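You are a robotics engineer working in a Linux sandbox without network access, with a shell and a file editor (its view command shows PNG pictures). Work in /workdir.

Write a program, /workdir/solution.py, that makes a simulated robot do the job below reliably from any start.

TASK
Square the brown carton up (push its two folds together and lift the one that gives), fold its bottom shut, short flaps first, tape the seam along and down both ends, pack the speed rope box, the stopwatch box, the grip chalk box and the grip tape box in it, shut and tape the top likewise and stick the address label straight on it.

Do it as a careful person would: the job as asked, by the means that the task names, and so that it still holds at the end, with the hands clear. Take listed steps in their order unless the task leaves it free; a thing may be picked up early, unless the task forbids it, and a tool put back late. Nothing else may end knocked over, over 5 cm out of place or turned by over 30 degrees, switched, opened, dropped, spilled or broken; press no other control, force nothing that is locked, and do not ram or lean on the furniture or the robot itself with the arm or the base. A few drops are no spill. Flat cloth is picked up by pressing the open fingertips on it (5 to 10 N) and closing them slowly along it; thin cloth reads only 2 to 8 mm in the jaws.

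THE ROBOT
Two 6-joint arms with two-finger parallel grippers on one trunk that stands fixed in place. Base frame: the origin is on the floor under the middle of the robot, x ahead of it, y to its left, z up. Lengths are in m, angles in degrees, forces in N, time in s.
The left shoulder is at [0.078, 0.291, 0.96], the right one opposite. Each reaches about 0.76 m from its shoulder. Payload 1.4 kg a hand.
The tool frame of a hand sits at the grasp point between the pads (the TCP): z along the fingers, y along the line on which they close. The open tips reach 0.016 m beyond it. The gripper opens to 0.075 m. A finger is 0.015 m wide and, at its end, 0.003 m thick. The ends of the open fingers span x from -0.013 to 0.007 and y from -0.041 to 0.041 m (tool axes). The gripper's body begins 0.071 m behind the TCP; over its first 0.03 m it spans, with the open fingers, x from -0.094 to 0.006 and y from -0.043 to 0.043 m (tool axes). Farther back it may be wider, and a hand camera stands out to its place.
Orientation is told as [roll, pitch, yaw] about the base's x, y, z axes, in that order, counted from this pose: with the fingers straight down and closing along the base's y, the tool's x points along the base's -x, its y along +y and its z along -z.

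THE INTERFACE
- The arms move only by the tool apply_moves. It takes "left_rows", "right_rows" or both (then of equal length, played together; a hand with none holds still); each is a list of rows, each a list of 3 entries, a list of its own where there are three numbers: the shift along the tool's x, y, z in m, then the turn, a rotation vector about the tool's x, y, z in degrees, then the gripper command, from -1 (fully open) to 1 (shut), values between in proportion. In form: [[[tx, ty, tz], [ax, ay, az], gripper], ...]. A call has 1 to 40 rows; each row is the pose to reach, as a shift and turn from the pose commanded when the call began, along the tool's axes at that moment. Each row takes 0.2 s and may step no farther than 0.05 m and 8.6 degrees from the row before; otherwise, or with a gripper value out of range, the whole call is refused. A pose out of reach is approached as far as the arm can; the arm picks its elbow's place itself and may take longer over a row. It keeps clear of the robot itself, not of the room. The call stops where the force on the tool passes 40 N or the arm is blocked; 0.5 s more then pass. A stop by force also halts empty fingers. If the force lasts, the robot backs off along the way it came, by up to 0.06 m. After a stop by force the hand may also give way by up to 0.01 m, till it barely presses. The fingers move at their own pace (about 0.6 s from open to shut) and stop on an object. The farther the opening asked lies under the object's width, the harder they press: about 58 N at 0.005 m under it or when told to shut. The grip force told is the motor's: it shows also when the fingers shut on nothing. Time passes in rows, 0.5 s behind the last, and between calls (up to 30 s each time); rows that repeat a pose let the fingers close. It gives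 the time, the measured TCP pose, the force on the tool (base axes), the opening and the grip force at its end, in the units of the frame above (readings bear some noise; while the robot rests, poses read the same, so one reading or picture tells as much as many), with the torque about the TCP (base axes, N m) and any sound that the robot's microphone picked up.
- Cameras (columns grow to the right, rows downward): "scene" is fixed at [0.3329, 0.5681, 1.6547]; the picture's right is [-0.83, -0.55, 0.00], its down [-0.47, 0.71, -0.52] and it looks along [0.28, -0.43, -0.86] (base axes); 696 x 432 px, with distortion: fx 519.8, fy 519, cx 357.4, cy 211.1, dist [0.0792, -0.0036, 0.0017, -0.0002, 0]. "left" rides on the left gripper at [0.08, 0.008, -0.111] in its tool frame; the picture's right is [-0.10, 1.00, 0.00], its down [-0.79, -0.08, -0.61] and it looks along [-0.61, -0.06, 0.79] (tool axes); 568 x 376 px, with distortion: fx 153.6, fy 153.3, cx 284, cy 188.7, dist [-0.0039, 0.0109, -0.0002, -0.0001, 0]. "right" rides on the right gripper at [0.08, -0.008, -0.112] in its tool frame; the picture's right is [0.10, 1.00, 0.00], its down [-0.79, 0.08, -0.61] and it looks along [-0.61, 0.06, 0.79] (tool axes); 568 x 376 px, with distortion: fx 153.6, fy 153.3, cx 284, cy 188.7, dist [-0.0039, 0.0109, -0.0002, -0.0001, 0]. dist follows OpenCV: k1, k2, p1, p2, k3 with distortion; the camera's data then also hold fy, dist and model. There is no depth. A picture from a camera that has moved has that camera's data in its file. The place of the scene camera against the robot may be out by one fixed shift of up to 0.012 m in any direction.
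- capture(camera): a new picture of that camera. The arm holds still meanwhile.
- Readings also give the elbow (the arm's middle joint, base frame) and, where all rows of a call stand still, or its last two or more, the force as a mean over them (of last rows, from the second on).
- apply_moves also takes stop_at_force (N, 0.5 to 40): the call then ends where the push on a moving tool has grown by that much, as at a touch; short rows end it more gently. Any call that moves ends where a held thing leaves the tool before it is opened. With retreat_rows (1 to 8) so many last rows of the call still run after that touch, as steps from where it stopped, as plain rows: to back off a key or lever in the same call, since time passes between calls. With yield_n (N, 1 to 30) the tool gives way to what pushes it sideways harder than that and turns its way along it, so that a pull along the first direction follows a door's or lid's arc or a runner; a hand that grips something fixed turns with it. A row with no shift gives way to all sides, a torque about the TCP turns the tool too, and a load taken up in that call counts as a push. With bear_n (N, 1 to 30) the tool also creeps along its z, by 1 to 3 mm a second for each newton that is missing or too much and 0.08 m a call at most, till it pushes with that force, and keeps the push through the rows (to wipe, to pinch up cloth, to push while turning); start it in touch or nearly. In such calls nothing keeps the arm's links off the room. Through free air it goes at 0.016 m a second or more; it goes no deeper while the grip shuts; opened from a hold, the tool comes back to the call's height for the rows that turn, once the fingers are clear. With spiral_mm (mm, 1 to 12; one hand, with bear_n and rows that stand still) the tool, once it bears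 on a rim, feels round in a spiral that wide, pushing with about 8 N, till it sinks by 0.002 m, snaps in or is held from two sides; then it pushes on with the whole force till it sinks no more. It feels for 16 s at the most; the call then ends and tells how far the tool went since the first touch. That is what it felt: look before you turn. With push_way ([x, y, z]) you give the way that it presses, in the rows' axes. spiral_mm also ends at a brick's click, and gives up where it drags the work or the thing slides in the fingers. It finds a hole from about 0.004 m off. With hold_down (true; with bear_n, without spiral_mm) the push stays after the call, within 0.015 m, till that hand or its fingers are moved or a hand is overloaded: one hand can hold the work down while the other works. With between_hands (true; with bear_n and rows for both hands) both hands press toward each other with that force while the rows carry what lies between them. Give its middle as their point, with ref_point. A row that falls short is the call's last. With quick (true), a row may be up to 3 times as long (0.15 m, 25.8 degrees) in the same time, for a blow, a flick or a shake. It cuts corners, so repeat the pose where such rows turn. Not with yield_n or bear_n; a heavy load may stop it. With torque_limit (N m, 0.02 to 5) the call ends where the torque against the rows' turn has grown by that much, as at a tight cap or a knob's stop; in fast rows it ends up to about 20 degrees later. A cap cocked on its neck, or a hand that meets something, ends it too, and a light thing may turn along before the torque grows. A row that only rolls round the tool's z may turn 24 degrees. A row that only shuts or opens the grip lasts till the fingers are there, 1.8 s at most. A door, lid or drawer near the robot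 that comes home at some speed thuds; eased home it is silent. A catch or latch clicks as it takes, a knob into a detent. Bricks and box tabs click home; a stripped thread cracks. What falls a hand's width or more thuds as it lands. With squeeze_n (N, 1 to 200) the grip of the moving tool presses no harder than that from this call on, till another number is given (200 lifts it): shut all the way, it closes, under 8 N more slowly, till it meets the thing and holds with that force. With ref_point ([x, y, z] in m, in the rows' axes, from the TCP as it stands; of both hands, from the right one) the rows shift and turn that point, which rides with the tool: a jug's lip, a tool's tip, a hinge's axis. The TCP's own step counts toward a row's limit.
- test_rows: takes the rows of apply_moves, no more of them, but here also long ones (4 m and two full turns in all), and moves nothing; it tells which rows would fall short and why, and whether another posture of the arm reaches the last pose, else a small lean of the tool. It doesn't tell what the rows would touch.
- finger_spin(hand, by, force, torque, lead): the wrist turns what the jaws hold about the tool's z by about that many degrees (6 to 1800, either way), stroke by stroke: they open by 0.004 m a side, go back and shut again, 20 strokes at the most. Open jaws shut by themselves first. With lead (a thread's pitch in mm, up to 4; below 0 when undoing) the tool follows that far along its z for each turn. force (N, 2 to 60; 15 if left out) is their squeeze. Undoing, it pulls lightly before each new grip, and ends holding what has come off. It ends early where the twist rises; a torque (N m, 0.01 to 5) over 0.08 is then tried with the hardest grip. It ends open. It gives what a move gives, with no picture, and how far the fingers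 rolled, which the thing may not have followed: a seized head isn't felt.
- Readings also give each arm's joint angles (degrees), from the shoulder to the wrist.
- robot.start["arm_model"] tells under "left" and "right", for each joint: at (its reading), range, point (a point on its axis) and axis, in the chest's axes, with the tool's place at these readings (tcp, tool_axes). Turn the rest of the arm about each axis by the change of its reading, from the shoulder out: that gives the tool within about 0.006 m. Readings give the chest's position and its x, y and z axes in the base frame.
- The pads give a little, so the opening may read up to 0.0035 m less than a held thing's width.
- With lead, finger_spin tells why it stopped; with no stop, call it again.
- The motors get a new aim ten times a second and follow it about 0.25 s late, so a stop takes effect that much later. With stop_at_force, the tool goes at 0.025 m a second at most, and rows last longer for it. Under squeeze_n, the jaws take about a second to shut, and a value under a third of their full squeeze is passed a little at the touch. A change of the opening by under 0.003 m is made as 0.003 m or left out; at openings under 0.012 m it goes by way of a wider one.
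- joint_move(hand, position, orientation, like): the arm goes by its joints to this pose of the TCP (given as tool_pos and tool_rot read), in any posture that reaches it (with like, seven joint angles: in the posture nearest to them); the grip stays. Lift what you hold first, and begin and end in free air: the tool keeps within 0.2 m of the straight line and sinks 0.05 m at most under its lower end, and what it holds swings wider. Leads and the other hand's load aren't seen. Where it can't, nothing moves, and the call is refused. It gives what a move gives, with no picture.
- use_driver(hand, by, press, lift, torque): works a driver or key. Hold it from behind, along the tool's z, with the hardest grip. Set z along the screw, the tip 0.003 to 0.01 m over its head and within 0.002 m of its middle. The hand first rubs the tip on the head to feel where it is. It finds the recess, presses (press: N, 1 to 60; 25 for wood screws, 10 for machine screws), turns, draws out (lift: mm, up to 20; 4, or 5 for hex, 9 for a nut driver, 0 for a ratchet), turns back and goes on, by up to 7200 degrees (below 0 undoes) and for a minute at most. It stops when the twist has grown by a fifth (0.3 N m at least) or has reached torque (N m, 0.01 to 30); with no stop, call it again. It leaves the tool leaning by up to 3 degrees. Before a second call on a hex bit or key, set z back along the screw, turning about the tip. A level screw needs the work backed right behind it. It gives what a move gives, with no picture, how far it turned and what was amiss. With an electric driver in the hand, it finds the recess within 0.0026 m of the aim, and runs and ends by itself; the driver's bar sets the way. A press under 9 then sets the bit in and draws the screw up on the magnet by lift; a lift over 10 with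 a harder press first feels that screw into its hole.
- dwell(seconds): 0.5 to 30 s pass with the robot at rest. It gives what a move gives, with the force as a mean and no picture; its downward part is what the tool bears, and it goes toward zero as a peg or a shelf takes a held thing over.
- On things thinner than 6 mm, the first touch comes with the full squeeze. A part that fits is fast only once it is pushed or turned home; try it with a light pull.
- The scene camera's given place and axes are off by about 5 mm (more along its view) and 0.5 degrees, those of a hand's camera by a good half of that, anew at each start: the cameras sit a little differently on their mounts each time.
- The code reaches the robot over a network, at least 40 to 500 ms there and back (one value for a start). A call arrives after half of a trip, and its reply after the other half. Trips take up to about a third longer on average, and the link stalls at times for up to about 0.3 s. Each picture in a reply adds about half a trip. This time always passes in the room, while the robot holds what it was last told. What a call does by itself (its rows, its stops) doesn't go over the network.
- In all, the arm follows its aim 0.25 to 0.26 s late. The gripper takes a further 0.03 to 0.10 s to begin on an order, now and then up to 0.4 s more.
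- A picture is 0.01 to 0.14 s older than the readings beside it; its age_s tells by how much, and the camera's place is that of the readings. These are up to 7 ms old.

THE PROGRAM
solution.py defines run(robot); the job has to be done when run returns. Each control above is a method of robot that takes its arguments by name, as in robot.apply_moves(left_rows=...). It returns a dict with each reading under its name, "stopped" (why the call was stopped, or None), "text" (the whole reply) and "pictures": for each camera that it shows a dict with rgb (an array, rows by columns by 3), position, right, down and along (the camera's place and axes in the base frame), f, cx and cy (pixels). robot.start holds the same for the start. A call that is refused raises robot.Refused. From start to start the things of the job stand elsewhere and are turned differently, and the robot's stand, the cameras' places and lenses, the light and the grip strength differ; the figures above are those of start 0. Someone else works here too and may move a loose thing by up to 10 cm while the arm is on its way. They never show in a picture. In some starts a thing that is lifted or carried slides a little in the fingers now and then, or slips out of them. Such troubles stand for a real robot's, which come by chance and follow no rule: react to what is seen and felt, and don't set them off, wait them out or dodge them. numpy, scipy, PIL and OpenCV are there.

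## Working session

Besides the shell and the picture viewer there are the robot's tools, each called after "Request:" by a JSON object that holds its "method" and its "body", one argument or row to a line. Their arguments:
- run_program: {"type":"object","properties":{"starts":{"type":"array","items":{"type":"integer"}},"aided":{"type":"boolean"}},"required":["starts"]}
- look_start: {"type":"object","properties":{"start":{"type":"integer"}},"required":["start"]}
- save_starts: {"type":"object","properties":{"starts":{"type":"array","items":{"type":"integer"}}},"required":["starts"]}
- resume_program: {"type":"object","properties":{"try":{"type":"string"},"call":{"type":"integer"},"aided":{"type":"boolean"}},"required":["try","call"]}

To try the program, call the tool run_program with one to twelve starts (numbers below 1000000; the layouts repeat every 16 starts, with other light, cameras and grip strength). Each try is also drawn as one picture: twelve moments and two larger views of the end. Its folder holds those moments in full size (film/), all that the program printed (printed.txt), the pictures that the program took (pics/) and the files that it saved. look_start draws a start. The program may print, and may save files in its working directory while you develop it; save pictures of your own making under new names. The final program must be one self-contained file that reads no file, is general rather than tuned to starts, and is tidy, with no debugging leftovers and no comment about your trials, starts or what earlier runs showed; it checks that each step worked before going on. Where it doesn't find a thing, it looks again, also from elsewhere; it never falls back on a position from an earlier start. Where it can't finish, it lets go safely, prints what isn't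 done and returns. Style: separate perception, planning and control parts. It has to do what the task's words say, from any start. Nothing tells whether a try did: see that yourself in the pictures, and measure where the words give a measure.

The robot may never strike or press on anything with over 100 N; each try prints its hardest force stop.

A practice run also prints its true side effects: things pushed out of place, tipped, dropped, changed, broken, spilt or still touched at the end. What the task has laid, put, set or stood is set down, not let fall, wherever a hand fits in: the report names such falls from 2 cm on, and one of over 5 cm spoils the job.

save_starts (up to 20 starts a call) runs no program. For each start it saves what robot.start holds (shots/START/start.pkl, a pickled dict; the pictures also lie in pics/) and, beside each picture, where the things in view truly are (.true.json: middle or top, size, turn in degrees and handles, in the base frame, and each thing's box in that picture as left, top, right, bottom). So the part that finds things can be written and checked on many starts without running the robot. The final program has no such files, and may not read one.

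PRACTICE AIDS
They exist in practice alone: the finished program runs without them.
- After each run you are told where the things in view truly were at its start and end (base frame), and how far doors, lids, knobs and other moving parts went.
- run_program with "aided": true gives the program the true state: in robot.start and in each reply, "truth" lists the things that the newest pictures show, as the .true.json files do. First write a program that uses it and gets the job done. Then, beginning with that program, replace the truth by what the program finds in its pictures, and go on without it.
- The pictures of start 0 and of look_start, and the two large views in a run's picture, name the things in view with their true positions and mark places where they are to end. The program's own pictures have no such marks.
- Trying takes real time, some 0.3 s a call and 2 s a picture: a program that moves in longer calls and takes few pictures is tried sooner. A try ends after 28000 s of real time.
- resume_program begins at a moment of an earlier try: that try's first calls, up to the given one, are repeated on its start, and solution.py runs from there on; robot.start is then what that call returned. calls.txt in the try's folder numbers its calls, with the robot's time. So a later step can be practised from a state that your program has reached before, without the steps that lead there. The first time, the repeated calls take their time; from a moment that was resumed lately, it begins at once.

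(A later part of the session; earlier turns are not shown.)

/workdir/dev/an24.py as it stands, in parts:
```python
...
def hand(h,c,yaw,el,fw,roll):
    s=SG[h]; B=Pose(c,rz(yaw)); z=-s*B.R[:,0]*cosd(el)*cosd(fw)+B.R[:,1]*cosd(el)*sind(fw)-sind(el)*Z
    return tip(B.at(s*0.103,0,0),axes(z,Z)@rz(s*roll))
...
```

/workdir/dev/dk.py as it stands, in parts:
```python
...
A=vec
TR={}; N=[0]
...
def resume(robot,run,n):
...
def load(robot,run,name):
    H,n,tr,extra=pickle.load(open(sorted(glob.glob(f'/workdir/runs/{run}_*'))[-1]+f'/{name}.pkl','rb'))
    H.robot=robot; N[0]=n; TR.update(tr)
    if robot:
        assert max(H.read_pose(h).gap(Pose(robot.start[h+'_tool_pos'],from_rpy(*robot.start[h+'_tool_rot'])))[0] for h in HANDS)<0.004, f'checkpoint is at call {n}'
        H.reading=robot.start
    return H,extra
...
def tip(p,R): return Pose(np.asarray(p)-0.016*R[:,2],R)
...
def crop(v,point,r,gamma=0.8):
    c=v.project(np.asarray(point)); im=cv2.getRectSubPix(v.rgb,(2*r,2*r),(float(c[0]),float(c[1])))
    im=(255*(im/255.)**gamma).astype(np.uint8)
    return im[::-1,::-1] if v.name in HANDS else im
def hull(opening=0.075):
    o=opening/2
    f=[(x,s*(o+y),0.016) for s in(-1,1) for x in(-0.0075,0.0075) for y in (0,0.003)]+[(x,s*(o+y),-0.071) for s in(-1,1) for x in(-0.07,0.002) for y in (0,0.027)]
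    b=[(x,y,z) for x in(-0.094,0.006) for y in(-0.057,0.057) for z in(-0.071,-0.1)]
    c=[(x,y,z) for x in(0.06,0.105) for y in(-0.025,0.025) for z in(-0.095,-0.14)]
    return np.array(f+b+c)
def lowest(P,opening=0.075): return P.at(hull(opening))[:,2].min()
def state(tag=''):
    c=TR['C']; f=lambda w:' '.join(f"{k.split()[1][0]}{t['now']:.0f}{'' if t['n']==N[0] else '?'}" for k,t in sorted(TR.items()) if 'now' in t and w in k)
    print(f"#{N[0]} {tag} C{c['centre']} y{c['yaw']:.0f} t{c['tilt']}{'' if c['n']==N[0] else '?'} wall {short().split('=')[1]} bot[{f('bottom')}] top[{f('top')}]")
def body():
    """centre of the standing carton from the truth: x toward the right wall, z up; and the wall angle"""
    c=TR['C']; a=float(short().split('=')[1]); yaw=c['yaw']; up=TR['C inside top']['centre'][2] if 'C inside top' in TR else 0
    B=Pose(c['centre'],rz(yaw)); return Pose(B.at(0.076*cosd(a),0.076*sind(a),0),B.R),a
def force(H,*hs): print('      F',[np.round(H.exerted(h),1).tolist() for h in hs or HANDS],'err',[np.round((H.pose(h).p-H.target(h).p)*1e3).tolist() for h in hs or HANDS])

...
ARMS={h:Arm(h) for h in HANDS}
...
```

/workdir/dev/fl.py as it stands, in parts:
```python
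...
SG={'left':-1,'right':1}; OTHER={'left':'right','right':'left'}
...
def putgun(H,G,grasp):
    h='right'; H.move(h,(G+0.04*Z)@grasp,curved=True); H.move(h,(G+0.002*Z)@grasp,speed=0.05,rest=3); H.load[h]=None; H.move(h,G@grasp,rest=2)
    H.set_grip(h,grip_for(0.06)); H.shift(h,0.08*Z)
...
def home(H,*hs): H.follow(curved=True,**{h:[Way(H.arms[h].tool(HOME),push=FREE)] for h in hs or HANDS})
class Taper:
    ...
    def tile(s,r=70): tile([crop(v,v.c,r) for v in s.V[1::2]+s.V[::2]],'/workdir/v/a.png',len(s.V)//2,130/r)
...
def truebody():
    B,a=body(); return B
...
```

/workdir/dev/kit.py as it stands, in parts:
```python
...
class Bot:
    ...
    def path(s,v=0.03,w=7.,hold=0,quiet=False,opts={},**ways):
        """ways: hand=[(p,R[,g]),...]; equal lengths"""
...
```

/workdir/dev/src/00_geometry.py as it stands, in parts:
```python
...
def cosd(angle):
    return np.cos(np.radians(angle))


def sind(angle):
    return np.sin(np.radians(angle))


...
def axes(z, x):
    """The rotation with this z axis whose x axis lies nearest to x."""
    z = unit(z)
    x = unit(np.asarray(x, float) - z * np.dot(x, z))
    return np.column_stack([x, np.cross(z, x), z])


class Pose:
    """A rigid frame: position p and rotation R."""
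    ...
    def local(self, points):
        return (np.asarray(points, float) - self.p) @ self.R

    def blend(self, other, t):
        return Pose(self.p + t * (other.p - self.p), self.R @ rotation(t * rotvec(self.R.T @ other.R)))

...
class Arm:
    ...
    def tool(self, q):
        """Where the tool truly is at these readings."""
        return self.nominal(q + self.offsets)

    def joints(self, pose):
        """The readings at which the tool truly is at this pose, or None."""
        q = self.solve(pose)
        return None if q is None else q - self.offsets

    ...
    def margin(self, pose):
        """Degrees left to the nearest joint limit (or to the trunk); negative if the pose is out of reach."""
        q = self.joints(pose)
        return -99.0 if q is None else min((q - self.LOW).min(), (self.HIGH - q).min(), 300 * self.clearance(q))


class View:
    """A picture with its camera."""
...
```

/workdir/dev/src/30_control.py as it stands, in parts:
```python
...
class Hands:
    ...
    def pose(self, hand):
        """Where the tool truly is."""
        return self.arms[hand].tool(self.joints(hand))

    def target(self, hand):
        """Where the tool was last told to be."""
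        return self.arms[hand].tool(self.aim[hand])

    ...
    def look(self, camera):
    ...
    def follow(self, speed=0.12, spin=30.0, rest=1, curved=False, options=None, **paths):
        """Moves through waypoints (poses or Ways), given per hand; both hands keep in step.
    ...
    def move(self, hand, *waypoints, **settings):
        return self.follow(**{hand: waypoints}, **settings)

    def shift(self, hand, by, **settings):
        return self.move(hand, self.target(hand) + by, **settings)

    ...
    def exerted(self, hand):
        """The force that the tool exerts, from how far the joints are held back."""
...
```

```bash
cd /workdir; cat > solution.py <<'E'
import sys; sys.path.insert(0,'/workdir/dev')
from fl import *
def run(robot):
    H=resume(robot,'058',267)
    B=Pose((0.4861,-0.0667,0.846),rz(-31))
    T=Taper(H,B,149); st=T.step; T.hold=12
    st(0.124,-0.03,34); st(0.115,-0.03,34,(-1.5,0)); st(0.115,-0.03,34,(-3,0),False); st(0.115,-0.052,34,(-3,0))
    st(0.115,-0.052,48,(-3,0)); st(0.12,-0.052,62,(-3,0)); st(0.14,-0.052,62); st(0.15,0.02,62)
    T.tile(50)
E
python3 dev/mock.py
```

```text
mock ok, calls 289 clock 534.8
```

Request:
{"method": "resume_program", "body": {
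  "try": "058_start9",
  "call": 267,
  "aided": true
}}

```text
start 9: the program ran to its end; ended at 539 s after 22 calls; force stops 0; side effects: pp carton back bottom is still touched; pp gun is still touched; picture: runs/059_start9/film.png
truly, at the start (base frame, m): brown carton middle [0.385, 0.005, 0.724], turned -90.0 degrees; speed rope box middle [0.447, 0.346, 0.738], turned 101.0 degrees; brown carton inside top [0.343, 0.005, 0.8], turned -90.0 degrees; stopwatch box middle [0.315, 0.2, 0.734], turned 3.0 degrees; grip chalk box middle [0.476, 0.181, 0.738], turned 15.0 degrees; grip tape box middle [0.598, 0.126, 0.737], turned -85.0 degrees; address label middle [0.586, -0.26, 0.795], turned -90.0 degrees; red tape gun middle [0.414, -0.426, 0.749], turned 10.0 degrees; brown carton left bottom flap middle [0.303, 0.03, 0.73], turned to 0.0 degrees (shut 90.0, open 0.0); brown carton left wall middle [0.385, 0.03, 0.73], turned to 2.0 degrees (shut 90.0, open 0.0); brown carton front bottom flap middle [0.299, 0.005, 0.724], turned to 0.0 degrees (shut 90.0, open 0.0); brown carton left top flap middle [0.467, 0.03, 0.73], turned to 0.0 degrees (shut 90.0, open 0.0); brown carton front top flap middle [0.471, 0.005, 0.724], turned to 0.0 degrees (shut 90.0, open 0.0); brown carton right bottom flap middle [0.303, -0.17, 0.726], turned to -0.0 degrees (shut 90.0, open 0.0); game ball middle [0.305, -0.715, 0.733], turned 90.0 degrees; brown carton right wall middle [0.385, -0.17, 0.726], turned to 2.0 degrees (shut 90.0, open 0.0)
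truly, at the end (base frame, m): speed rope box middle [0.447, 0.346, 0.738], turned 101.0 degrees; brown carton inside top [0.485, -0.063, 0.888], turned -30.0 degrees; stopwatch box middle [0.315, 0.2, 0.734], turned 3.0 degrees; grip chalk box middle [0.476, 0.181, 0.738], turned 15.0 degrees; grip tape box middle [0.598, 0.126, 0.737], turned -85.0 degrees; brown carton back bottom flap middle [0.51, -0.033, 0.894], turned to 90.3 degrees (shut 90.0, open 0.0); brown carton left bottom flap middle [0.432, -0.034, 0.89], turned to 90.0 degrees (shut 90.0, open 0.0); brown carton back wall middle [0.529, 0.0, 0.846], turned to 92.6 degrees (shut 90.0, open 0.0); red tape gun middle [0.339, 0.015, 1.053], turned -31.0 degrees; brown carton left wall middle [0.4, -0.013, 0.846], turned to 87.4 degrees (shut 90.0, open 0.0); brown carton front bottom flap middle [0.466, -0.096, 0.894], turned to 90.3 degrees (shut 90.0, open 0.0); brown carton back top flap middle [0.529, 0.0, 0.76], turned to 0.6 degrees (shut 90.0, open 0.0); brown carton left top flap middle [0.4, -0.013, 0.764], turned to 0.0 degrees (shut 90.0, open 0.0); carton leaflet middle [0.754, 0.06, 0.853], turned -90.0 degrees
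truly, parts that move: brown carton left bottom flap turns from 90 (shut) to 0 (open) degrees: 0 at the start, 0 to 90 on the way, 90 at the end; brown carton left wall turns from 90 (shut) to 0 (open) degrees: 2 at the start, 2 to 87.4 on the way, 87.4 at the end; brown carton front bottom flap turns from 90 (shut) to 0 (open) degrees: 0 at the start, 0 to 90.3 on the way, 90.3 at the end; brown carton left top flap turns from 90 (shut) to 0 (open) degrees: 0 at the start, 0 to 0 on the way, 0 at the end; brown carton front top flap turns from 90 (shut) to 0 (open) degrees: 0 at the start, 0 to 0 on the way, 0 at the end; brown carton right bottom flap turns from 90 (shut) to 0 (open) degrees: -0 at the start, -0 to 90 on the way, 90 at the end; brown carton right wall turns from 90 (shut) to 0 (open) degrees: 2 at the start, 2 to 2 on the way, 2 at the end; brown carton back bottom flap turns from 90 (shut) to 0 (open) degrees: 47.2 at the start, 47.2 to 90.3 on the way, 90.3 at the end
#270 (0.124, -0.03, 34, (0, 0)) C[0.446, -0.129, 0.846] y-30 t90? wall 87.4 bot[b90 f90 l90 r90?] top[b1 f0? l0 r0?]
     roller by arm [127.  -6. -29.] gun true-arm [-7. -1. -3.] F [0.3 2.2 0. ]
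#273 (0.115, -0.03, 34, (-1.5, 0)) C[0.446, -0.129, 0.846] y-30 t90? wall 87.4 bot[b90 f90 l90 r90?] top[b1 f0? l0 r0?]
     roller by arm [122.  -9. -25.] gun true-arm [-4. -1. -3.] F [-2.8 -1.2 -0.9]
   !! 274 apply_moves None ['heard: rip']
   !! 275 apply_moves None ['heard: rip']
#277 (0.115, -0.052, 34, (-3, 0)) C[0.446, -0.129, 0.846] y-30 t90? wall 87.4 bot[b90 f90 l90 r90?] top[b1 f0? l0 r0?]
     roller by arm [121.  -9. -47.] gun true-arm [-3. -2. -2.] F [-3.9 -0.4 -0.5]
   !! 278 apply_moves None ['heard: snap']
#280 (0.115, -0.052, 48, (-3, 0)) C[0.446, -0.129, 0.846] y-30 t90? wall 87.4 bot[b90 f90 l90 r90?] top[b1 f0? l0 r0?]
     roller by arm [121.  -4. -52.] gun true-arm [-3. -1. -4.] F [-3.5  2.7  1.8]
#283 (0.12, -0.052, 62, (-3, 0)) C[0.446, -0.129, 0.846] y-30 t90? wall 87.4 bot[b90 f90 l90 r90?] top[b1 f0? l0 r0?]
     roller by arm [123.  -6. -44.] gun true-arm [ 0. -0. -6.] F [-4.9 -2.6 -0.6]
#286 (0.14, -0.052, 62, (0, 0)) C[0.446, -0.129, 0.846] y-30 t90? wall 87.4 bot[b90 f90 l90 r90?] top[b1 f0? l0 r0?]
     roller by arm [144.   3. -51.] gun true-arm [-3.  2. -7.] F [-1.3 -3.  -0.7]
#289 (0.15, 0.02, 62, (0, 0)) C[0.446, -0.129, 0.846] y-30 t90? wall 87.4 bot[b90 f90 l90 r90?] top[b1 f0? l0 r0?]
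     roller by arm [149.   8.  15.] gun true-arm [-3.  2. -6.] F [-0.1 -0.3  0.7]
```

View /workdir/v/a.png

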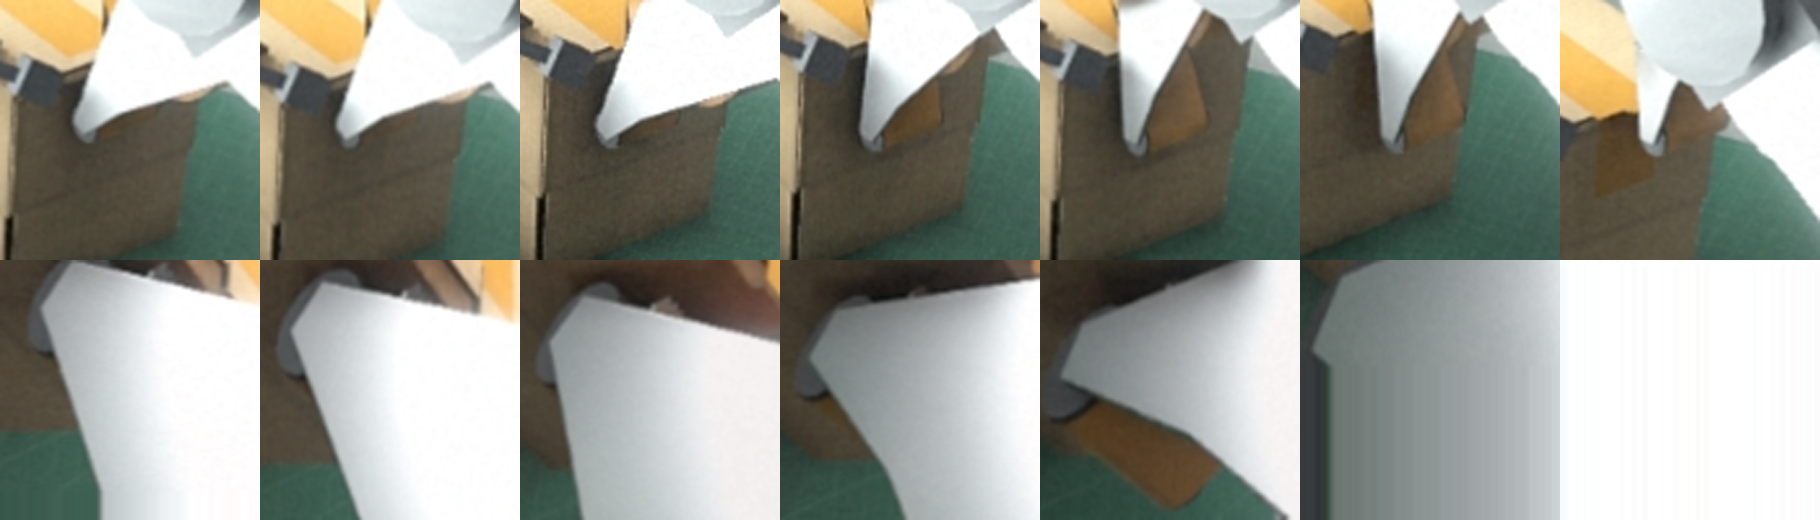

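```bash
cd /workdir
cat >> dev/fl.py <<'E'
def endtip(B,h,w,z,lean,fw,spin,out=0):
    s=SG[h]; n=s*B.R[:,0]; R=axes(-n*sind(lean)+cosd(lean)*(sind(fw)*B.R[:,1]-cosd(fw)*Z),-B.R[:,1])@rz(s*spin)
    half=0.0075*abs(R[:,0]@n)+0.003*abs(R[:,1]@n)
    return tip(B.at(s*(0.103+half+out),w,z),R)
E
python3 - <<'E'
import sys; sys.path.insert(0,'/workdir/dev')
from fl import *
import itertools
for h in HANDS:
  res=[]
  for w,lean,fw,spin in itertools.product((0,0.02,0.035),(25,35),(0,15,30,45,60),(0,)):
    ms=[ARMS[h].margin(endtip(Pose((x,y,0.846),rz(yaw))if 1 else 0,h,-SG[h]*w,0.028,lean,fw,spin,0.015)+up*Z) for (x,yaw) in ((0.46,-33),(0.51,-33),(0.45,-90)) for y in(-0.04,-0.13) for up in (0,0.04)]
    res.append((round(min(ms)),w,lean,fw,spin))
  print(h,sorted(res)[::-1][:8])
E
```

```text
left [(19, 0.035, 35, 0, 0), (17, 0.02, 35, 0, 0), (15, 0, 35, 0, 0), (14, 0, 25, 0, 0), (13, 0.035, 35, 15, 0), (12, 0.035, 25, 15, 0), (11, 0.02, 35, 15, 0), (10, 0.02, 25, 15, 0)]
right [(-99, 0.035, 35, 60, 0), (-99, 0.035, 35, 45, 0), (-99, 0.035, 35, 30, 0), (-99, 0.035, 35, 15, 0), (-99, 0.035, 35, 0, 0), (-99, 0.035, 25, 60, 0), (-99, 0.035, 25, 45, 0), (-99, 0.035, 25, 30, 0)]
```

```bash
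cd /workdir; cat >> dev/fl.py <<'E'
def sidetip(B,h,z,el,heading,roll,out=0):
    """closed tip on the long wall (left hand: +y wall), pointing along a base heading"""
    s=SG[h]; n=-s*B.R[:,1]; d=A(cosd(el)*cosd(heading),s*cosd(el)*sind(heading),-sind(el)); R=axes(d,Z)@rz(s*roll)
    half=0.0075*abs(R[:,0]@n)+0.003*abs(R[:,1]@n)
    return tip(B.at(0,0,z)+(0.078+half+out)*n,R)
E
python3 - <<'E'
import sys; sys.path.insert(0,'/workdir/dev')
from fl import *
import itertools
HU=hull(0); HU=HU[HU[:,2]<0]
for h in HANDS:
  res=[]
  for el,hd0,hd1,r0,d in itertools.product((20,27),(70,80,90,100),(70,80),range(-180,180,15),(1,-1)):
    ms=[];lo=[];cl=[]
    for x,y in ((0.46,-0.04),(0.51,-0.04),(0.46,-0.13),(0.51,-0.13)):
        B0=Pose((x,y,0.846),rz(-33)); 
        ps=[sidetip(B0,h,-0.028,el,hd0,r0,0.02)]+[sidetip(Pose((0.46,y,z)),h,0,el,hd1,r0+d*r) for z,r in ((0.82,0),(0.88,45),(0.88,90),(0.88,135),(0.80,190))]
        ms.append(min(ARMS[h].margin(p) for p in ps)); lo.append(min(lowest(p,0) for p in ps))
        if ms[-1]<0 or max(abs(np.diff([ARMS[h].joints(p)[5] for p in ps])))>100: ms[-1]=-99
        cl.append((-SG[h]*B0.local(sidetip(B0,h,-0.028,el,hd0,r0).at(HU))[:,1]).min()-0.078)
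    if min(lo)>0.755 and min(cl)>0.012: res.append((round(min(ms)),el,hd0,hd1,r0,d,round(min(lo),3),round(min(cl),3)))
  print(h,*sorted(res)[::-1][:6],sep='\n  ')
E
```

```text
left
  (18, 27, 90, 80, -45, -1, np.float64(0.762), np.float64(0.017))
  (17, 20, 90, 70, -60, -1, np.float64(0.757), np.float64(0.027))
  (14, 20, 90, 80, -60, -1, np.float64(0.757), np.float64(0.027))
  (11, 20, 90, 70, -75, -1, np.float64(0.773), np.float64(0.026))
  (9, 27, 90, 70, -60, -1, np.float64(0.772), np.float64(0.017))
  (8, 27, 90, 80, -60, -1, np.float64(0.772), np.float64(0.017))
right
  (15, 27, 90, 70, -30, -1, np.float64(0.76), np.float64(0.029))
  (15, 27, 80, 70, -30, -1, np.float64(0.76), np.float64(0.042))
  (15, 27, 70, 70, -30, -1, np.float64(0.76), np.float64(0.053))
  (7, 27, 90, 80, -15, -1, np.float64(0.756), np.float64(0.032))
  (7, 27, 80, 80, -15, -1, np.float64(0.756), np.float64(0.046))
  (5, 27, 100, 80, -15, -1, np.float64(0.756), np.float64(0.017))
```

```bash
cd /workdir; cat > solution.py <<'E'
import sys; sys.path.insert(0,'/workdir/dev')
from fl import *
def run(robot):
    H=resume(robot,'059',289)
    def see(tag): H.look('scene'); state(tag); force(H); print('     inside',TR['C inside top']['centre'])
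    H.move('left',Way(push=FREE),H.target('left')+A(0,0.03,0.05)); H.move('left',H.arms['left'].tool(A(-15,25,75,50,80,0)),curved=True)
    H.shift('right',0.04*Z)
    G=Pose((0.42,-0.44,0.749),rz(58)); H.move('right',(G+0.25*Z)@GR,curved=True); putgun(H,G,GR); home(H); H.look('left'); H.look('scene')
    B=truebody(); print(B.p,B.yaw)
    HD={'left':(90,78),'right':(75,70)}
    def ways(B,t,roll,f,out=0,up=0):
        return {h:[Way(sidetip(B,h,-0.028,27,HD[h][0]+t*(HD[h][1]-HD[h][0]),-38-roll,out)+up*Z,SHUT,SG[h]*f*B.R[:,1]+(0.45*Z if 0 else 0))] for h in HANDS}
    def seq(*ws,**k): H.follow(**{h:[w[h][0] for w in ws] for h in HANDS},**k)
    seq(ways(B,0,0,0,0.04,0.1),curved=True); seq(ways(B,0,0,0,0.02),speed=0.08); seq(ways(B,0,0,0),speed=0.04); seq(ways(B,0,0,6),rest=2); see('held')
    E=Pose((0.45,-0.07,0.846))
    for h in HANDS: H.load[h]=(0.45,TIP)
    seq(*[ways(B.blend(E,t)+0.01*Z,t,0,6) for t in (0,0.5,1)],ways(E+0.055*Z,1,0,6),speed=0.06,rest=2); see('lifted')
    for r in (45,90,135,180,195):
        seq(ways(E+0.055*Z,1,r,6),spin=35,rest=2); see(r)
    seq(ways(E-0.018*Z,1,195,6),speed=0.05,rest=2); see('down')
    for h in HANDS: H.load[h]=None
    seq(ways(E-0.018*Z,1,195,0),ways(E-0.018*Z,1,195,0,0.025),speed=0.04); seq(ways(E-0.018*Z,1,170,0,0.06,0.12)); see('free')
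E
python3 dev/mock.py
```

```text
[ 0.4869 -0.065   0.846 ] -29.999999999999996
#306 held C[0.446, -0.129, 0.846] y-30 t90? wall 87.4 bot[b90? f90? l90? r90?] top[b1? f0? l0? r0?]
      F [[2.5, 0.9, -0.3], [-2.1, -3.2, -1.5]] err [[-29.0, -25.0, 9.0], [10.0, 13.0, 16.0]]

Traceback (most recent call last):
  File "/workdir/dev/mock.py", line 28, in <module>
    with contextlib.redirect_stdout(out): runpy.run_path('/workdir/solution.py')['run'](m)
                                          ~~~~~~~~~~~~~~~~~~~~~~~~~~~~~~~~~~~~~~~~~~~~~^^^
  File "/workdir/solution.py", line 14, in run
    seq(ways(B,0,0,0,0.04,0.1),curved=True); seq(ways(B,0,0,0,0.02),speed=0.08); seq(ways(B,0,0,0),speed=0.04); seq(ways(B,0,0,6),rest=2); see('held')
                                                                                                                                           ~~~^^^^^^^^
  File "/workdir/solution.py", line 5, in see
    def see(tag): H.look('scene'); state(tag); force(H); print('     inside',TR['C inside top']['centre'])
                                                                             ~~^^^^^^^^^^^^^^^^
KeyError: 'C inside top'
```

```bash
cd /workdir; sed -i "s/TR\['C inside top'\]\['centre'\]/TR['C inside']['top']/" solution.py; python3 dev/mock.py
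```

```text
mock ok, calls 323 clock 602.0
```

Request:
{"method": "resume_program", "body": {
  "try": "059_start9",
  "call": 289,
  "aided": true
}}

```text
start 9: the program ran to its end; ended at 608 s after 34 calls; force stops 0; side effects: none; picture: runs/060_start9/film.png
truly, at the start (base frame, m): brown carton middle [0.385, 0.005, 0.724], turned -90.0 degrees; speed rope box middle [0.447, 0.346, 0.738], turned 101.0 degrees; brown carton inside top [0.343, 0.005, 0.8], turned -90.0 degrees; stopwatch box middle [0.315, 0.2, 0.734], turned 3.0 degrees; grip chalk box middle [0.476, 0.181, 0.738], turned 15.0 degrees; grip tape box middle [0.598, 0.126, 0.737], turned -85.0 degrees; address label middle [0.586, -0.26, 0.795], turned -90.0 degrees; red tape gun middle [0.414, -0.426, 0.749], turned 10.0 degrees; brown carton left bottom flap middle [0.303, 0.03, 0.73], turned to 0.0 degrees (shut 90.0, open 0.0); brown carton left wall middle [0.385, 0.03, 0.73], turned to 2.0 degrees (shut 90.0, open 0.0); brown carton front bottom flap middle [0.299, 0.005, 0.724], turned to 0.0 degrees (shut 90.0, open 0.0); brown carton left top flap middle [0.467, 0.03, 0.73], turned to 0.0 degrees (shut 90.0, open 0.0); brown carton front top flap middle [0.471, 0.005, 0.724], turned to 0.0 degrees (shut 90.0, open 0.0); brown carton right bottom flap middle [0.303, -0.17, 0.726], turned to -0.0 degrees (shut 90.0, open 0.0); game ball middle [0.305, -0.715, 0.733], turned 90.0 degrees; brown carton right wall middle [0.385, -0.17, 0.726], turned to 2.0 degrees (shut 90.0, open 0.0)
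truly, at the end (base frame, m): brown carton middle [0.522, -0.151, 0.846], turned -3.0 degrees; speed rope box middle [0.447, 0.346, 0.738], turned 101.0 degrees; brown carton inside top [0.526, -0.074, 0.888], turned -3.0 degrees; stopwatch box middle [0.315, 0.2, 0.734], turned 3.0 degrees; grip chalk box middle [0.476, 0.181, 0.738], turned 15.0 degrees; grip tape box middle [0.598, 0.126, 0.737], turned -85.0 degrees; brown carton back wall middle [0.536, 0.002, 0.846], turned to 92.6 degrees (shut 90.0, open 0.0); brown carton front bottom flap middle [0.524, -0.113, 0.894], turned to 90.2 degrees (shut 90.0, open 0.0); brown carton back bottom flap middle [0.534, -0.036, 0.894], turned to 90.2 degrees (shut 90.0, open 0.0); brown carton left bottom flap middle [0.466, -0.073, 0.89], turned to 89.9 degrees (shut 90.0, open 0.0); brown carton left wall middle [0.428, -0.069, 0.846], turned to 87.4 degrees (shut 90.0, open 0.0); brown carton front top flap middle [0.522, -0.151, 0.76], turned to 0.3 degrees (shut 90.0, open 0.0); brown carton back top flap middle [0.536, 0.002, 0.76], turned to 0.7 degrees (shut 90.0, open 0.0); brown carton left top flap middle [0.428, -0.069, 0.764], turned to -0.0 degrees (shut 90.0, open 0.0); brown carton right wall middle [0.631, -0.079, 0.846], turned to 87.4 degrees (shut 90.0, open 0.0); red tape gun middle [0.423, -0.441, 0.749], turned 56.0 degrees
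truly, parts that move: brown carton left bottom flap turns from 90 (shut) to 0 (open) degrees: 0 at the start, 0 to 90 on the way, 89.9 at the end; brown carton left wall turns from 90 (shut) to 0 (open) degrees: 2 at the start, 2 to 87.4 on the way, 87.4 at the end; brown carton front bottom flap turns from 90 (shut) to 0 (open) degrees: 0 at the start, 0 to 90.3 on the way, 90.2 at the end; brown carton left top flap turns from 90 (shut) to 0 (open) degrees: 0 at the start, 0 to 0 on the way, -0 at the end; brown carton front top flap turns from 90 (shut) to 0 (open) degrees: 0 at the start, 0 to 0.3 on the way, 0.3 at the end; brown carton right bottom flap turns from 90 (shut) to 0 (open) degrees: -0 at the start, -0 to -0 on the way, -0 at the end; brown carton right wall turns from 90 (shut) to 0 (open) degrees: 2 at the start, 2 to 87.4 on the way, 87.4 at the end; brown carton back bottom flap turns from 90 (shut) to 0 (open) degrees: 90.3 at the start, 90.2 to 90.3 on the way, 90.2 at the end
[ 0.4869 -0.065   0.846 ] -29.999999999999996
#306 held C[0.446, -0.129, 0.846] y-30 t90? wall 87.4 bot[b90 f90 l90 r90?] top[b1 f0? l-0 r0?]
      F [[-1.9, -2.5, 0.4], [1.6, 3.4, -0.0]] err [[-10.0, -9.0, -1.0], [1.0, 2.0, 0.0]]
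     inside [0.496, -0.073, 0.888]
#308 lifted C[0.446, -0.129, 0.846] y-30 t90? wall 87.4 bot[b90 f90 l90 r90?] top[b1 f0? l-0 r0?]
      F [[-0.1, -2.5, 0.3], [0.9, 5.4, -1.3]] err [[-5.0, -7.0, 2.0], [-6.0, 4.0, 5.0]]
     inside [0.527, -0.076, 0.888]
#310 45 C[0.446, -0.129, 0.846] y-30 t90? wall 87.4 bot[b90 f90 l90 r90?] top[b1 f0? l-0 r0?]
      F [[-0.2, -3.3, 0.4], [2.0, 4.5, -0.9]] err [[-3.0, -6.0, 2.0], [-9.0, 8.0, 4.0]]
     inside [0.524, -0.076, 0.888]
#312 90 C[0.446, -0.129, 0.846] y-30 t90? wall 87.4 bot[b90 f90 l90 r90?] top[b1 f0? l-0 r0]
      F [[0.0, -2.8, 1.1], [-0.4, 3.6, 0.1]] err [[-6.0, -7.0, 2.0], [-2.0, 6.0, 3.0]]
     inside [0.527, -0.074, 0.888]
#314 135 C[0.446, -0.129, 0.846] y-30 t90? wall 87.4 bot[b90 f90 l90 r90?] top[b1 f0? l-0 r0]
      F [[-1.0, -3.3, -0.1], [-0.9, 3.4, 0.6]] err [[2.0, -7.0, 7.0], [-0.0, 6.0, 3.0]]
     inside [0.527, -0.074, 0.888]
#316 180 C[0.446, -0.129, 0.846] y-30 t90? wall 87.4 bot[b90 f90 l90 r90?] top[b1 f0? l-0 r0]
      F [[-1.5, -2.7, 1.0], [-1.2, 3.7, 0.5]] err [[2.0, -8.0, 7.0], [0.0, 6.0, 3.0]]
     inside [0.527, -0.074, 0.888]
#318 195 C[0.446, -0.129, 0.846] y-30 t90? wall 87.4 bot[b90 f90 l90 r90?] top[b1 f0? l-0 r0]
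      F [[-2.0, -2.3, 1.2], [-1.5, 3.4, 0.8]] err [[2.0, -8.0, 7.0], [0.0, 6.0, 4.0]]
     inside [0.526, -0.074, 0.888]
#320 down C[0.446, -0.129, 0.846] y-30 t90? wall 87.4 bot[b90 f90 l90 r90?] top[b1 f0? l-0 r0]
      F [[-2.5, -1.4, 2.2], [-1.3, 3.4, 0.9]] err [[1.0, -8.0, 6.0], [-0.0, 6.0, 3.0]]
     inside [0.526, -0.074, 0.888]
#323 free C[0.446, -0.129, 0.846] y-30 t90? wall 87.4 bot[b90 f90 l90 r90?] top[b1 f0? l-0 r0]
      F [[0.4, -0.6, -0.4], [0.7, 1.0, -0.6]] err [[-1.0, 1.0, 0.0], [-2.0, -2.0, -0.0]]
     inside [0.526, -0.074, 0.888]
```

```bash
cd /workdir; ls runs/060*/pics | grep scene | tail -12 | tr '\n' ' '; python3 - <<'E'
import sys,glob; sys.path.insert(0,'/workdir/dev')
from dk import *
fs=sorted(glob.glob('/workdir/runs/060*/pics/*scene.png'))[-9:]
ims=[]
for f in fs[:4]:
    d=json.load(open(f[:-4]+'.json')); d['rgb']=cv2.imread(f)[...,::-1]; v=View(d,'scene'); ims.append(crop(v,A(0.48,-0.07,0.83),130))
tile(ims,'/workdir/v/a.png',4,1.6)
E
```

```text
359_scene.json 359_scene.png 361_scene.json 361_scene.png 363_scene.json 363_scene.png 365_scene.json 365_scene.png 367_scene.json 367_scene.png 370_scene.json 370_scene.png 
```

View /workdir/v/a.png

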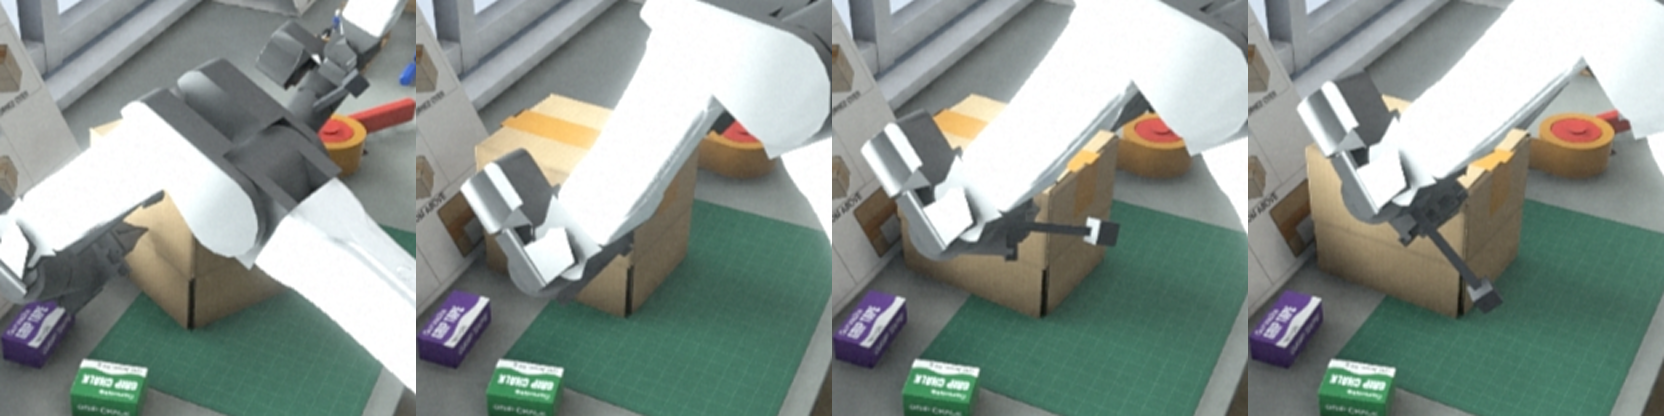

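```bash
cd /workdir; cat > solution.py <<'E'
import sys; sys.path.insert(0,'/workdir/dev')
from fl import *
def run(robot):
    H=resume(robot,'060',304)
    B=Pose((0.4869,-0.065,0.846),rz(-30))
    def see(tag):
        H.look('scene'); print(tag,'inside',TR['C inside']['top'],TR['C inside']['yaw'],'tips',[np.round(B.local(H.pose(h).at(TIP))*1e3).tolist() for h in HANDS],'F',[np.round(H.exerted(h)@B.R,1).tolist() for h in HANDS],'ft',[np.round(H.reading[h+'_ft_force']@B.R).tolist() for h in HANDS])
    HD={'left':(90,78),'right':(75,70)}
    def ways(B,t,roll,f,out=0,up=0):
        return {h:[Way(sidetip(B,h,-0.028,27,HD[h][0]+t*(HD[h][1]-HD[h][0]),-38-roll,out)+up*Z,SHUT,SG[h]*f*B.R[:,1])] for h in HANDS}
    def seq(*ws,**k): H.follow(**{h:[w[h][0] for w in ws] for h in HANDS},**k)
    see(0)
    for f in (2,4,7,10,14): seq(ways(B,0,0,f),rest=3); see(f)
    V=[H.look(h) for h in HANDS]
    seq(ways(B+0.03*Z,0,0,14),speed=0.04,rest=3); see('up')
    for f in (10,7,4): seq(ways(B+0.03*Z,0,0,f),rest=3); see(f)
    tile([crop(v,H.pose(v.name).at(TIP)-0.03*Z,70) for v in V],'/workdir/v/a.png',2,3)
E
python3 dev/mock.py
```

```text
mock ok, calls 325 clock 596.0
```

Request:
{"method": "resume_program", "body": {
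  "try": "060_start9",
  "call": 304,
  "aided": true
}}

```text
start 9: the program ran to its end; ended at 600 s after 21 calls; force stops 0; side effects: none; picture: runs/061_start9/film.png
truly, at the start (base frame, m): brown carton middle [0.385, 0.005, 0.724], turned -90.0 degrees; speed rope box middle [0.447, 0.346, 0.738], turned 101.0 degrees; brown carton inside top [0.343, 0.005, 0.8], turned -90.0 degrees; stopwatch box middle [0.315, 0.2, 0.734], turned 3.0 degrees; grip chalk box middle [0.476, 0.181, 0.738], turned 15.0 degrees; grip tape box middle [0.598, 0.126, 0.737], turned -85.0 degrees; address label middle [0.586, -0.26, 0.795], turned -90.0 degrees; red tape gun middle [0.414, -0.426, 0.749], turned 10.0 degrees; brown carton left bottom flap middle [0.303, 0.03, 0.73], turned to 0.0 degrees (shut 90.0, open 0.0); brown carton left wall middle [0.385, 0.03, 0.73], turned to 2.0 degrees (shut 90.0, open 0.0); brown carton front bottom flap middle [0.299, 0.005, 0.724], turned to 0.0 degrees (shut 90.0, open 0.0); brown carton left top flap middle [0.467, 0.03, 0.73], turned to 0.0 degrees (shut 90.0, open 0.0); brown carton front top flap middle [0.471, 0.005, 0.724], turned to 0.0 degrees (shut 90.0, open 0.0); brown carton right bottom flap middle [0.303, -0.17, 0.726], turned to -0.0 degrees (shut 90.0, open 0.0); game ball middle [0.305, -0.715, 0.733], turned 90.0 degrees; brown carton right wall middle [0.385, -0.17, 0.726], turned to 2.0 degrees (shut 90.0, open 0.0)
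truly, at the end (base frame, m): brown carton middle [0.457, -0.14, 0.846], turned -28.0 degrees; speed rope box middle [0.447, 0.346, 0.738], turned 101.0 degrees; brown carton inside top [0.493, -0.072, 0.888], turned -28.0 degrees; stopwatch box middle [0.315, 0.2, 0.734], turned 3.0 degrees; grip chalk box middle [0.476, 0.181, 0.738], turned 15.0 degrees; grip tape box middle [0.598, 0.126, 0.737], turned -85.0 degrees; brown carton back wall middle [0.536, -0.008, 0.846], turned to 92.6 degrees (shut 90.0, open 0.0); brown carton front bottom flap middle [0.475, -0.106, 0.894], turned to 90.2 degrees (shut 90.0, open 0.0); brown carton back bottom flap middle [0.518, -0.041, 0.894], turned to 90.2 degrees (shut 90.0, open 0.0); brown carton back top flap middle [0.535, -0.008, 0.76], turned to 0.4 degrees (shut 90.0, open 0.0); brown carton front top flap middle [0.457, -0.14, 0.76], turned to 0.3 degrees (shut 90.0, open 0.0); brown carton left bottom flap middle [0.44, -0.045, 0.89], turned to 89.9 degrees (shut 90.0, open 0.0); brown carton left wall middle [0.407, -0.025, 0.846], turned to 87.4 degrees (shut 90.0, open 0.0); brown carton right wall middle [0.586, -0.122, 0.846], turned to 87.4 degrees (shut 90.0, open 0.0); brown carton left top flap middle [0.407, -0.025, 0.764], turned to -0.0 degrees (shut 90.0, open 0.0); carton leaflet middle [0.754, 0.06, 0.853], turned -90.0 degrees
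truly, parts that move: brown carton left bottom flap turns from 90 (shut) to 0 (open) degrees: 0 at the start, 0 to 90 on the way, 89.9 at the end; brown carton left wall turns from 90 (shut) to 0 (open) degrees: 2 at the start, 2 to 87.4 on the way, 87.4 at the end; brown carton front bottom flap turns from 90 (shut) to 0 (open) degrees: 0 at the start, 0 to 90.3 on the way, 90.2 at the end; brown carton left top flap turns from 90 (shut) to 0 (open) degrees: 0 at the start, 0 to 0 on the way, -0 at the end; brown carton front top flap turns from 90 (shut) to 0 (open) degrees: 0 at the start, 0 to 0.3 on the way, 0.3 at the end; brown carton right bottom flap turns from 90 (shut) to 0 (open) degrees: -0 at the start, -0 to -0 on the way, -0 at the end; brown carton right wall turns from 90 (shut) to 0 (open) degrees: 2 at the start, 2 to 87.4 on the way, 87.4 at the end; brown carton back bottom flap turns from 90 (shut) to 0 (open) degrees: 90.3 at the start, 90.2 to 90.3 on the way, 90.2 at the end
0 inside [0.503, -0.074, 0.888] -17.0 tips [[-1.0, 83.0, -30.0], [-0.0, -83.0, -31.0]] F [[-0.4, 0.2, 0.2], [-0.3, 1.1, -0.1]] ft [[8.0, 5.0, -4.0], [-4.0, -3.0, 3.0]]
2 inside [0.502, -0.073, 0.888] -20.0 tips [[-3.0, 73.0, -28.0], [0.0, -80.0, -29.0]] F [[-0.5, 0.4, 0.3], [-0.4, 0.7, 0.0]] ft [[5.0, 3.0, -3.0], [-4.0, -4.0, 1.0]]
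4 inside [0.497, -0.073, 0.888] -25.0 tips [[-5.0, 71.0, -29.0], [1.0, -78.0, -28.0]] F [[-0.0, -1.4, 0.3], [-0.6, 1.8, -0.0]] ft [[4.0, 5.0, -2.0], [-1.0, -4.0, 0.0]]
7 inside [0.495, -0.072, 0.888] -27.0 tips [[-6.0, 70.0, -29.0], [2.0, -78.0, -27.0]] F [[-0.1, -4.1, 0.4], [-0.7, 4.8, -0.1]] ft [[5.0, 8.0, -2.0], [0.0, -8.0, -2.0]]
10 inside [0.495, -0.072, 0.888] -26.0 tips [[-7.0, 68.0, -29.0], [2.0, -77.0, -26.0]] F [[-0.1, -6.7, 0.6], [-0.6, 7.2, -0.0]] ft [[4.0, 11.0, -0.0], [-1.0, -11.0, -5.0]]
14 inside [0.497, -0.07, 0.89] -26.0 tips [[-8.0, 66.0, -31.0], [2.0, -76.0, -24.0]] F [[-0.2, -10.5, 0.7], [-0.9, 10.3, -0.3]] ft [[-1.0, 15.0, 0.0], [1.0, -14.0, -4.0]]
up inside [0.5, -0.066, 0.9] -26.0 tips [[-11.0, 63.0, -10.0], [-3.0, -76.0, 20.0]] F [[0.2, -10.0, 1.1], [0.4, 12.4, -2.3]] ft [[8.0, 16.0, -6.0], [4.0, -11.0, -1.0]]
10 inside [0.496, -0.068, 0.896] -28.0 tips [[-7.0, 70.0, -7.0], [-0.0, -77.0, 15.0]] F [[0.3, -7.2, 0.9], [0.2, 9.1, -1.5]] ft [[-1.0, 5.0, -5.0], [1.0, -4.0, 0.0]]
7 inside [0.495, -0.07, 0.893] -28.0 tips [[-5.0, 71.0, -4.0], [2.0, -79.0, 10.0]] F [[-0.3, -4.4, 0.5], [-0.1, 6.2, -0.4]] ft [[1.0, 3.0, -3.0], [1.0, -2.0, 2.0]]
4 inside [0.493, -0.072, 0.888] -28.0 tips [[-2.0, 74.0, -1.0], [2.0, -81.0, 7.0]] F [[-0.5, -1.9, 0.2], [-0.0, 4.5, -0.1]] ft [[3.0, 2.0, -4.0], [1.0, -1.0, 2.0]]
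```

```bash
cd /workdir; for r in 020 021 022 028; do echo "## $r"; grep -v "^  File\|^    \|Traceback" runs/${r}_*/printed.txt | cut -c1-190 | head -14; done
```

```text
## 020
right 0.7468542889229921 16.777054457882286
left 0.758785737570207 21.835345352211817
#53 t=107.5  l [0.388 0.093 0.812] err [ 3.7 -1.2  3.7] dq [-0.  -0.2 -0.4 -0.3  0.2  0.3] F [ 0.1 -6.5 -0.7] ft [-3. 10.  4.] w 0.0745
#53 t=107.5  r [ 0.373 -0.188  0.802] err [-2.  -0.1 -2.3] dq [-0.   0.5  0.3 -0.5  0.3  0.9] F [ 1.1  6.7 -1.2] ft [ 2. -8.  2.] w 0.0742
[0.396, -0.008, 0.724] y-93.0 t0 wall=65.8
#55 t=111.0  l [0.404 0.089 0.878] err [-0.4 -3.3  0.8] dq [ 0.5 -0.1  0.1 -0.5  0.1  0.5] F [-0.7 -4.9  0.8] ft [-6.  5. -0.] w 0.0745
#55 t=111.0  r [ 0.391 -0.187  0.87 ] err [-1.7  2.2 -1.3] dq [ 0.3  0.2  0.1 -0.  -0.   0.8] F [ 0.3  5.2 -0. ] ft [-6. -3. -1.] w 0.0742
[0.357, -0.045, 0.79] y-93.0 t32 wall=89.8 [ 0.369  -0.0027  0.7972]
#58 t=113.9  l [0.426 0.087 0.897] err [ 0.8 -3.7  1.2] dq [ 0.4 -0.2  0.1 -0.8 -0.1  0.1] F [-0.7 -5.3  0.2] ft [-10.   7.  -2.] w 0.0745
#58 t=113.9  r [ 0.407 -0.189  0.888] err [-2.4  1.8 -1.3] dq [ 0.4  0.1  0.1  0.3  0.3 -0.1] F [0.6 5.5 0.2] ft [-8. -2. -1.] w 0.0742
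[0.341, -0.046, 0.84] y-95.0 t61 wall=91.6 [ 0.354  -0.0027  0.8415]
sol.Failed: the left hand cannot reach [0.444, 0.089, 0.871]
## 021
right 0.7425545218963814 15.351083782547619
left 0.7459261323024107 21.384535264757403
#53 t=107.4  l [0.392 0.092 0.809] err [ 3.4 -0.4  2.6] dq [-0.1 -0.  -0.3 -0.5  0.3  0.4] F [ 0.3 -6.7 -1. ] ft [-2. 10.  4.] w 0.0745
#53 t=107.4  r [ 0.373 -0.188  0.803] err [-3.1 -0.1 -2.7] dq [ 0.   0.4  0.5 -0.4  0.3  0.7] F [ 1.2  6.7 -1. ] ft [ 1. -9.  2.] w 0.0742
[0.397, -0.007, 0.724] y-93.0 t0 wall=65.4
#55 t=110.8  l [0.393 0.087 0.871] err [-4.2 -3.1 -1.8] dq [ 0.6  0.   0.4 -0.2 -0.2  0.2] F [-0.4 -4.4  0.8] ft [-7.  5. -1.] w 0.0748
#55 t=110.8  r [ 0.383 -0.187  0.871] err [-0.4  2.5 -0.5] dq [ 0.3  0.3 -0.1 -0.2 -0.1  1.1] F [ 0.2  5.1 -0.1] ft [-6. -2. -0.] w 0.0742
[0.357, -0.033, 0.781] y-89.0 t25 wall=77.1 [ 0.359  -0.0027  0.7972]
#58 t=113.8  l [0.403 0.085 0.89 ] err [-3.1 -3.4 -0.5] dq [ 0.6 -0.1  0.3 -0.2 -0.   0.1] F [-0.1 -4.9  0.5] ft [-9.  6. -1.] w 0.0748
#58 t=113.8  r [ 0.391 -0.189  0.888] err [-0.2  1.5 -0.5] dq [ 0.3  0.1 -0.  -0.1  0.1  0. ] F [ 0.1  5.7 -0.2] ft [-8. -2. -1.] w 0.0742
[0.354, -0.03, 0.808] y-89.0 t35 wall=77.1 [ 0.334  -0.0027  0.8415]
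#61 t=116.8  l [0.413 0.073 0.875] err [  0.9 -14.6   9.1] dq [ 1.1 -0.6 -0.  -1.1 -3.5  0.2] F [-1.3 -2.2 -0.9] ft [-12.   1.  -0.] w 0.0751
#61 t=116.8  r [ 0.399 -0.18   0.871] err [ 2.7 12.   6.3] dq [ 0.9 -0.  -0.1 -0.1 -3.4  0.1] F [-0.9  2.7 -1. ] ft [-9.  1.  2.] w 0.0745
[0.42, -0.008, 0.724] y-89.0 t0 wall=75.1 [ 0.3246 -0.0035  0.857 ]
## 022
right 0.7498172764773244 14.854111617985637
left 0.7498172764773244 23.375488980257884
[0.393, -0.003, 0.724] y-93.0 t0 wall=63.7
#56 t=110.6  l [0.386 0.083 0.816] err [-0.6 -6.4  2.8] dq [ 1.  -0.  -0.4 -0.5 -0.1  0.5] F [-2.2 -1.6  1. ] ft [-0.  5.  5.] w 0.0751
#56 t=110.6  r [ 0.366 -0.146  0.814] err [-7.7  4.8  0.8] dq [ 0.6  0.3  0.6 -0.5 -1.3  0.7] F [ 0.1  4.6 -0.5] ft [ 1. -6.  2.] w 0.0745
[0.391, -0.031, 0.724] y-93.0 t0 wall=89.7
#59 t=114.5  l [0.398 0.08  0.882] err [-3.6 -6.6  1.7] dq [ 0.8  0.5 -0.4 -0.2 -1.2 -0.6] F [-0.3 -3.6  0.4] ft [ 1.  4. -4.] w 0.0751
#59 t=114.5  r [ 0.387 -0.149  0.882] err [-2.3  4.7  1.5] dq [ 0.7  0.1 -0.1  0.2 -0.7 -0.2] F [0.1 4.2 0.6] ft [ 0. -2. -4.] w 0.0745
[0.391, -0.032, 0.724] y-94.0 t0 wall=88.9 [ 0.3602 -0.032   0.7972]
#62 t=117.4  l [0.415 0.072 0.906] err [ -2.5 -10.8  10. ] dq [ 1.2 -0.4 -0.1 -0.7 -2.6  0.2] F [-0.5 -2.2 -0.4] ft [-7.  0.  2.] w 0.0751
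#62 t=117.4  r [ 0.402 -0.148  0.904] err [-2.1  9.4  8.6] dq [ 1.  -0.  -0.2  0.5 -2.8 -0.4] F [ 0.6  2.9 -0.9] ft [-7.  1.  1.] w 0.0745
[0.391, -0.032, 0.724] y-94.0 t0 wall=88.6 [ 0.339  -0.0336  0.8415]
#65 t=120.5  l [0.444 0.065 0.901] err [ 13.  -14.3  32.9] dq [ 0.8 -1.6 -1.1 -0.6 -7.4 -1.2] F [-2.2 -2.6 -4.7] ft [-7.  2.  6.] w 0.0748
#65 t=120.5  r [ 0.432 -0.151  0.897] err [14.4 10.  28.7] dq [ 0.6 -1.6 -0.9  0.8 -6.9 -1.2] F [-1.5  3.8 -4.9] ft [-6. -1.  7.] w 0.0742
## 028
[np.float64(0.7964521888224967), np.float64(0.7964521888224967)]
[0.386, 0.002, 0.724] y-91.0 t0 wall=79.1
#42 t=73.8  l [0.348 0.103 0.805] err [-3.3  2.2 -2.9] dq [-0.1  0.1  0.8 -0.4  0.4  0.2] F [-0.2 -0.6 -0.2] ft [-2.  3.  4.] w 0.0
#42 t=73.8  r [ 0.346 -0.126  0.805] err [-1.5 -2.5 -3.4] dq [-0.3  0.4  0.3  0.   0.4  0.2] F [ 0.3  1.5 -0.6] ft [ 1. -4.  3.] w 0.0
#43 t=76.5  l [0.358 0.099 0.812] err [ 7.1 -2.   4.2] dq [ 0.1  0.1 -0.6 -1.3  0.1  0.6] F [-1.4 -9.2  0.1] ft [-1. 11.  0.] w 0.0
#43 t=76.5  r [ 0.346 -0.123  0.806] err [-1.7 -0.2 -2. ] dq [-0.   0.4  0.2 -0.2  0.1  0.5] F [ 0.2 10.7 -0.1] ft [ -5. -14.  -2.] w 0.0
[0.386, 0.002, 0.724] y-91.0 t0 wall=78.8
[0.382, 0.051, 0.724] y-97.0 t0 wall=69.1
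[0.382, 0.051, 0.724] y-97.0 t0 wall=69.1
[0.382, 0.051, 0.724] y-97.0 t0 wall=69.1
#50 t=84.2  l [0.413 0.045 0.93 ] err [ -5.3 -26.9  17.3] dq [ 2.8 -0.3 -0.3 -1.9 -5.5  1.9] F [-0.  -0.2  0.2] ft [-7.  2. -0.] w 0.0
#50 t=84.2  r [ 0.411 -0.125  0.929] err [-3.1 27.1 17. ] dq [ 2.8 -0.1 -0.3  0.1 -6.1  1.4] F [0.6 0.1 0.1] ft [-8.  2.  0.] w 0.0
[0.382, 0.051, 0.724] y-97.0 t0 wall=69.1
[0.382, 0.051, 0.724] y-97.0 t0 wall=69.1
```

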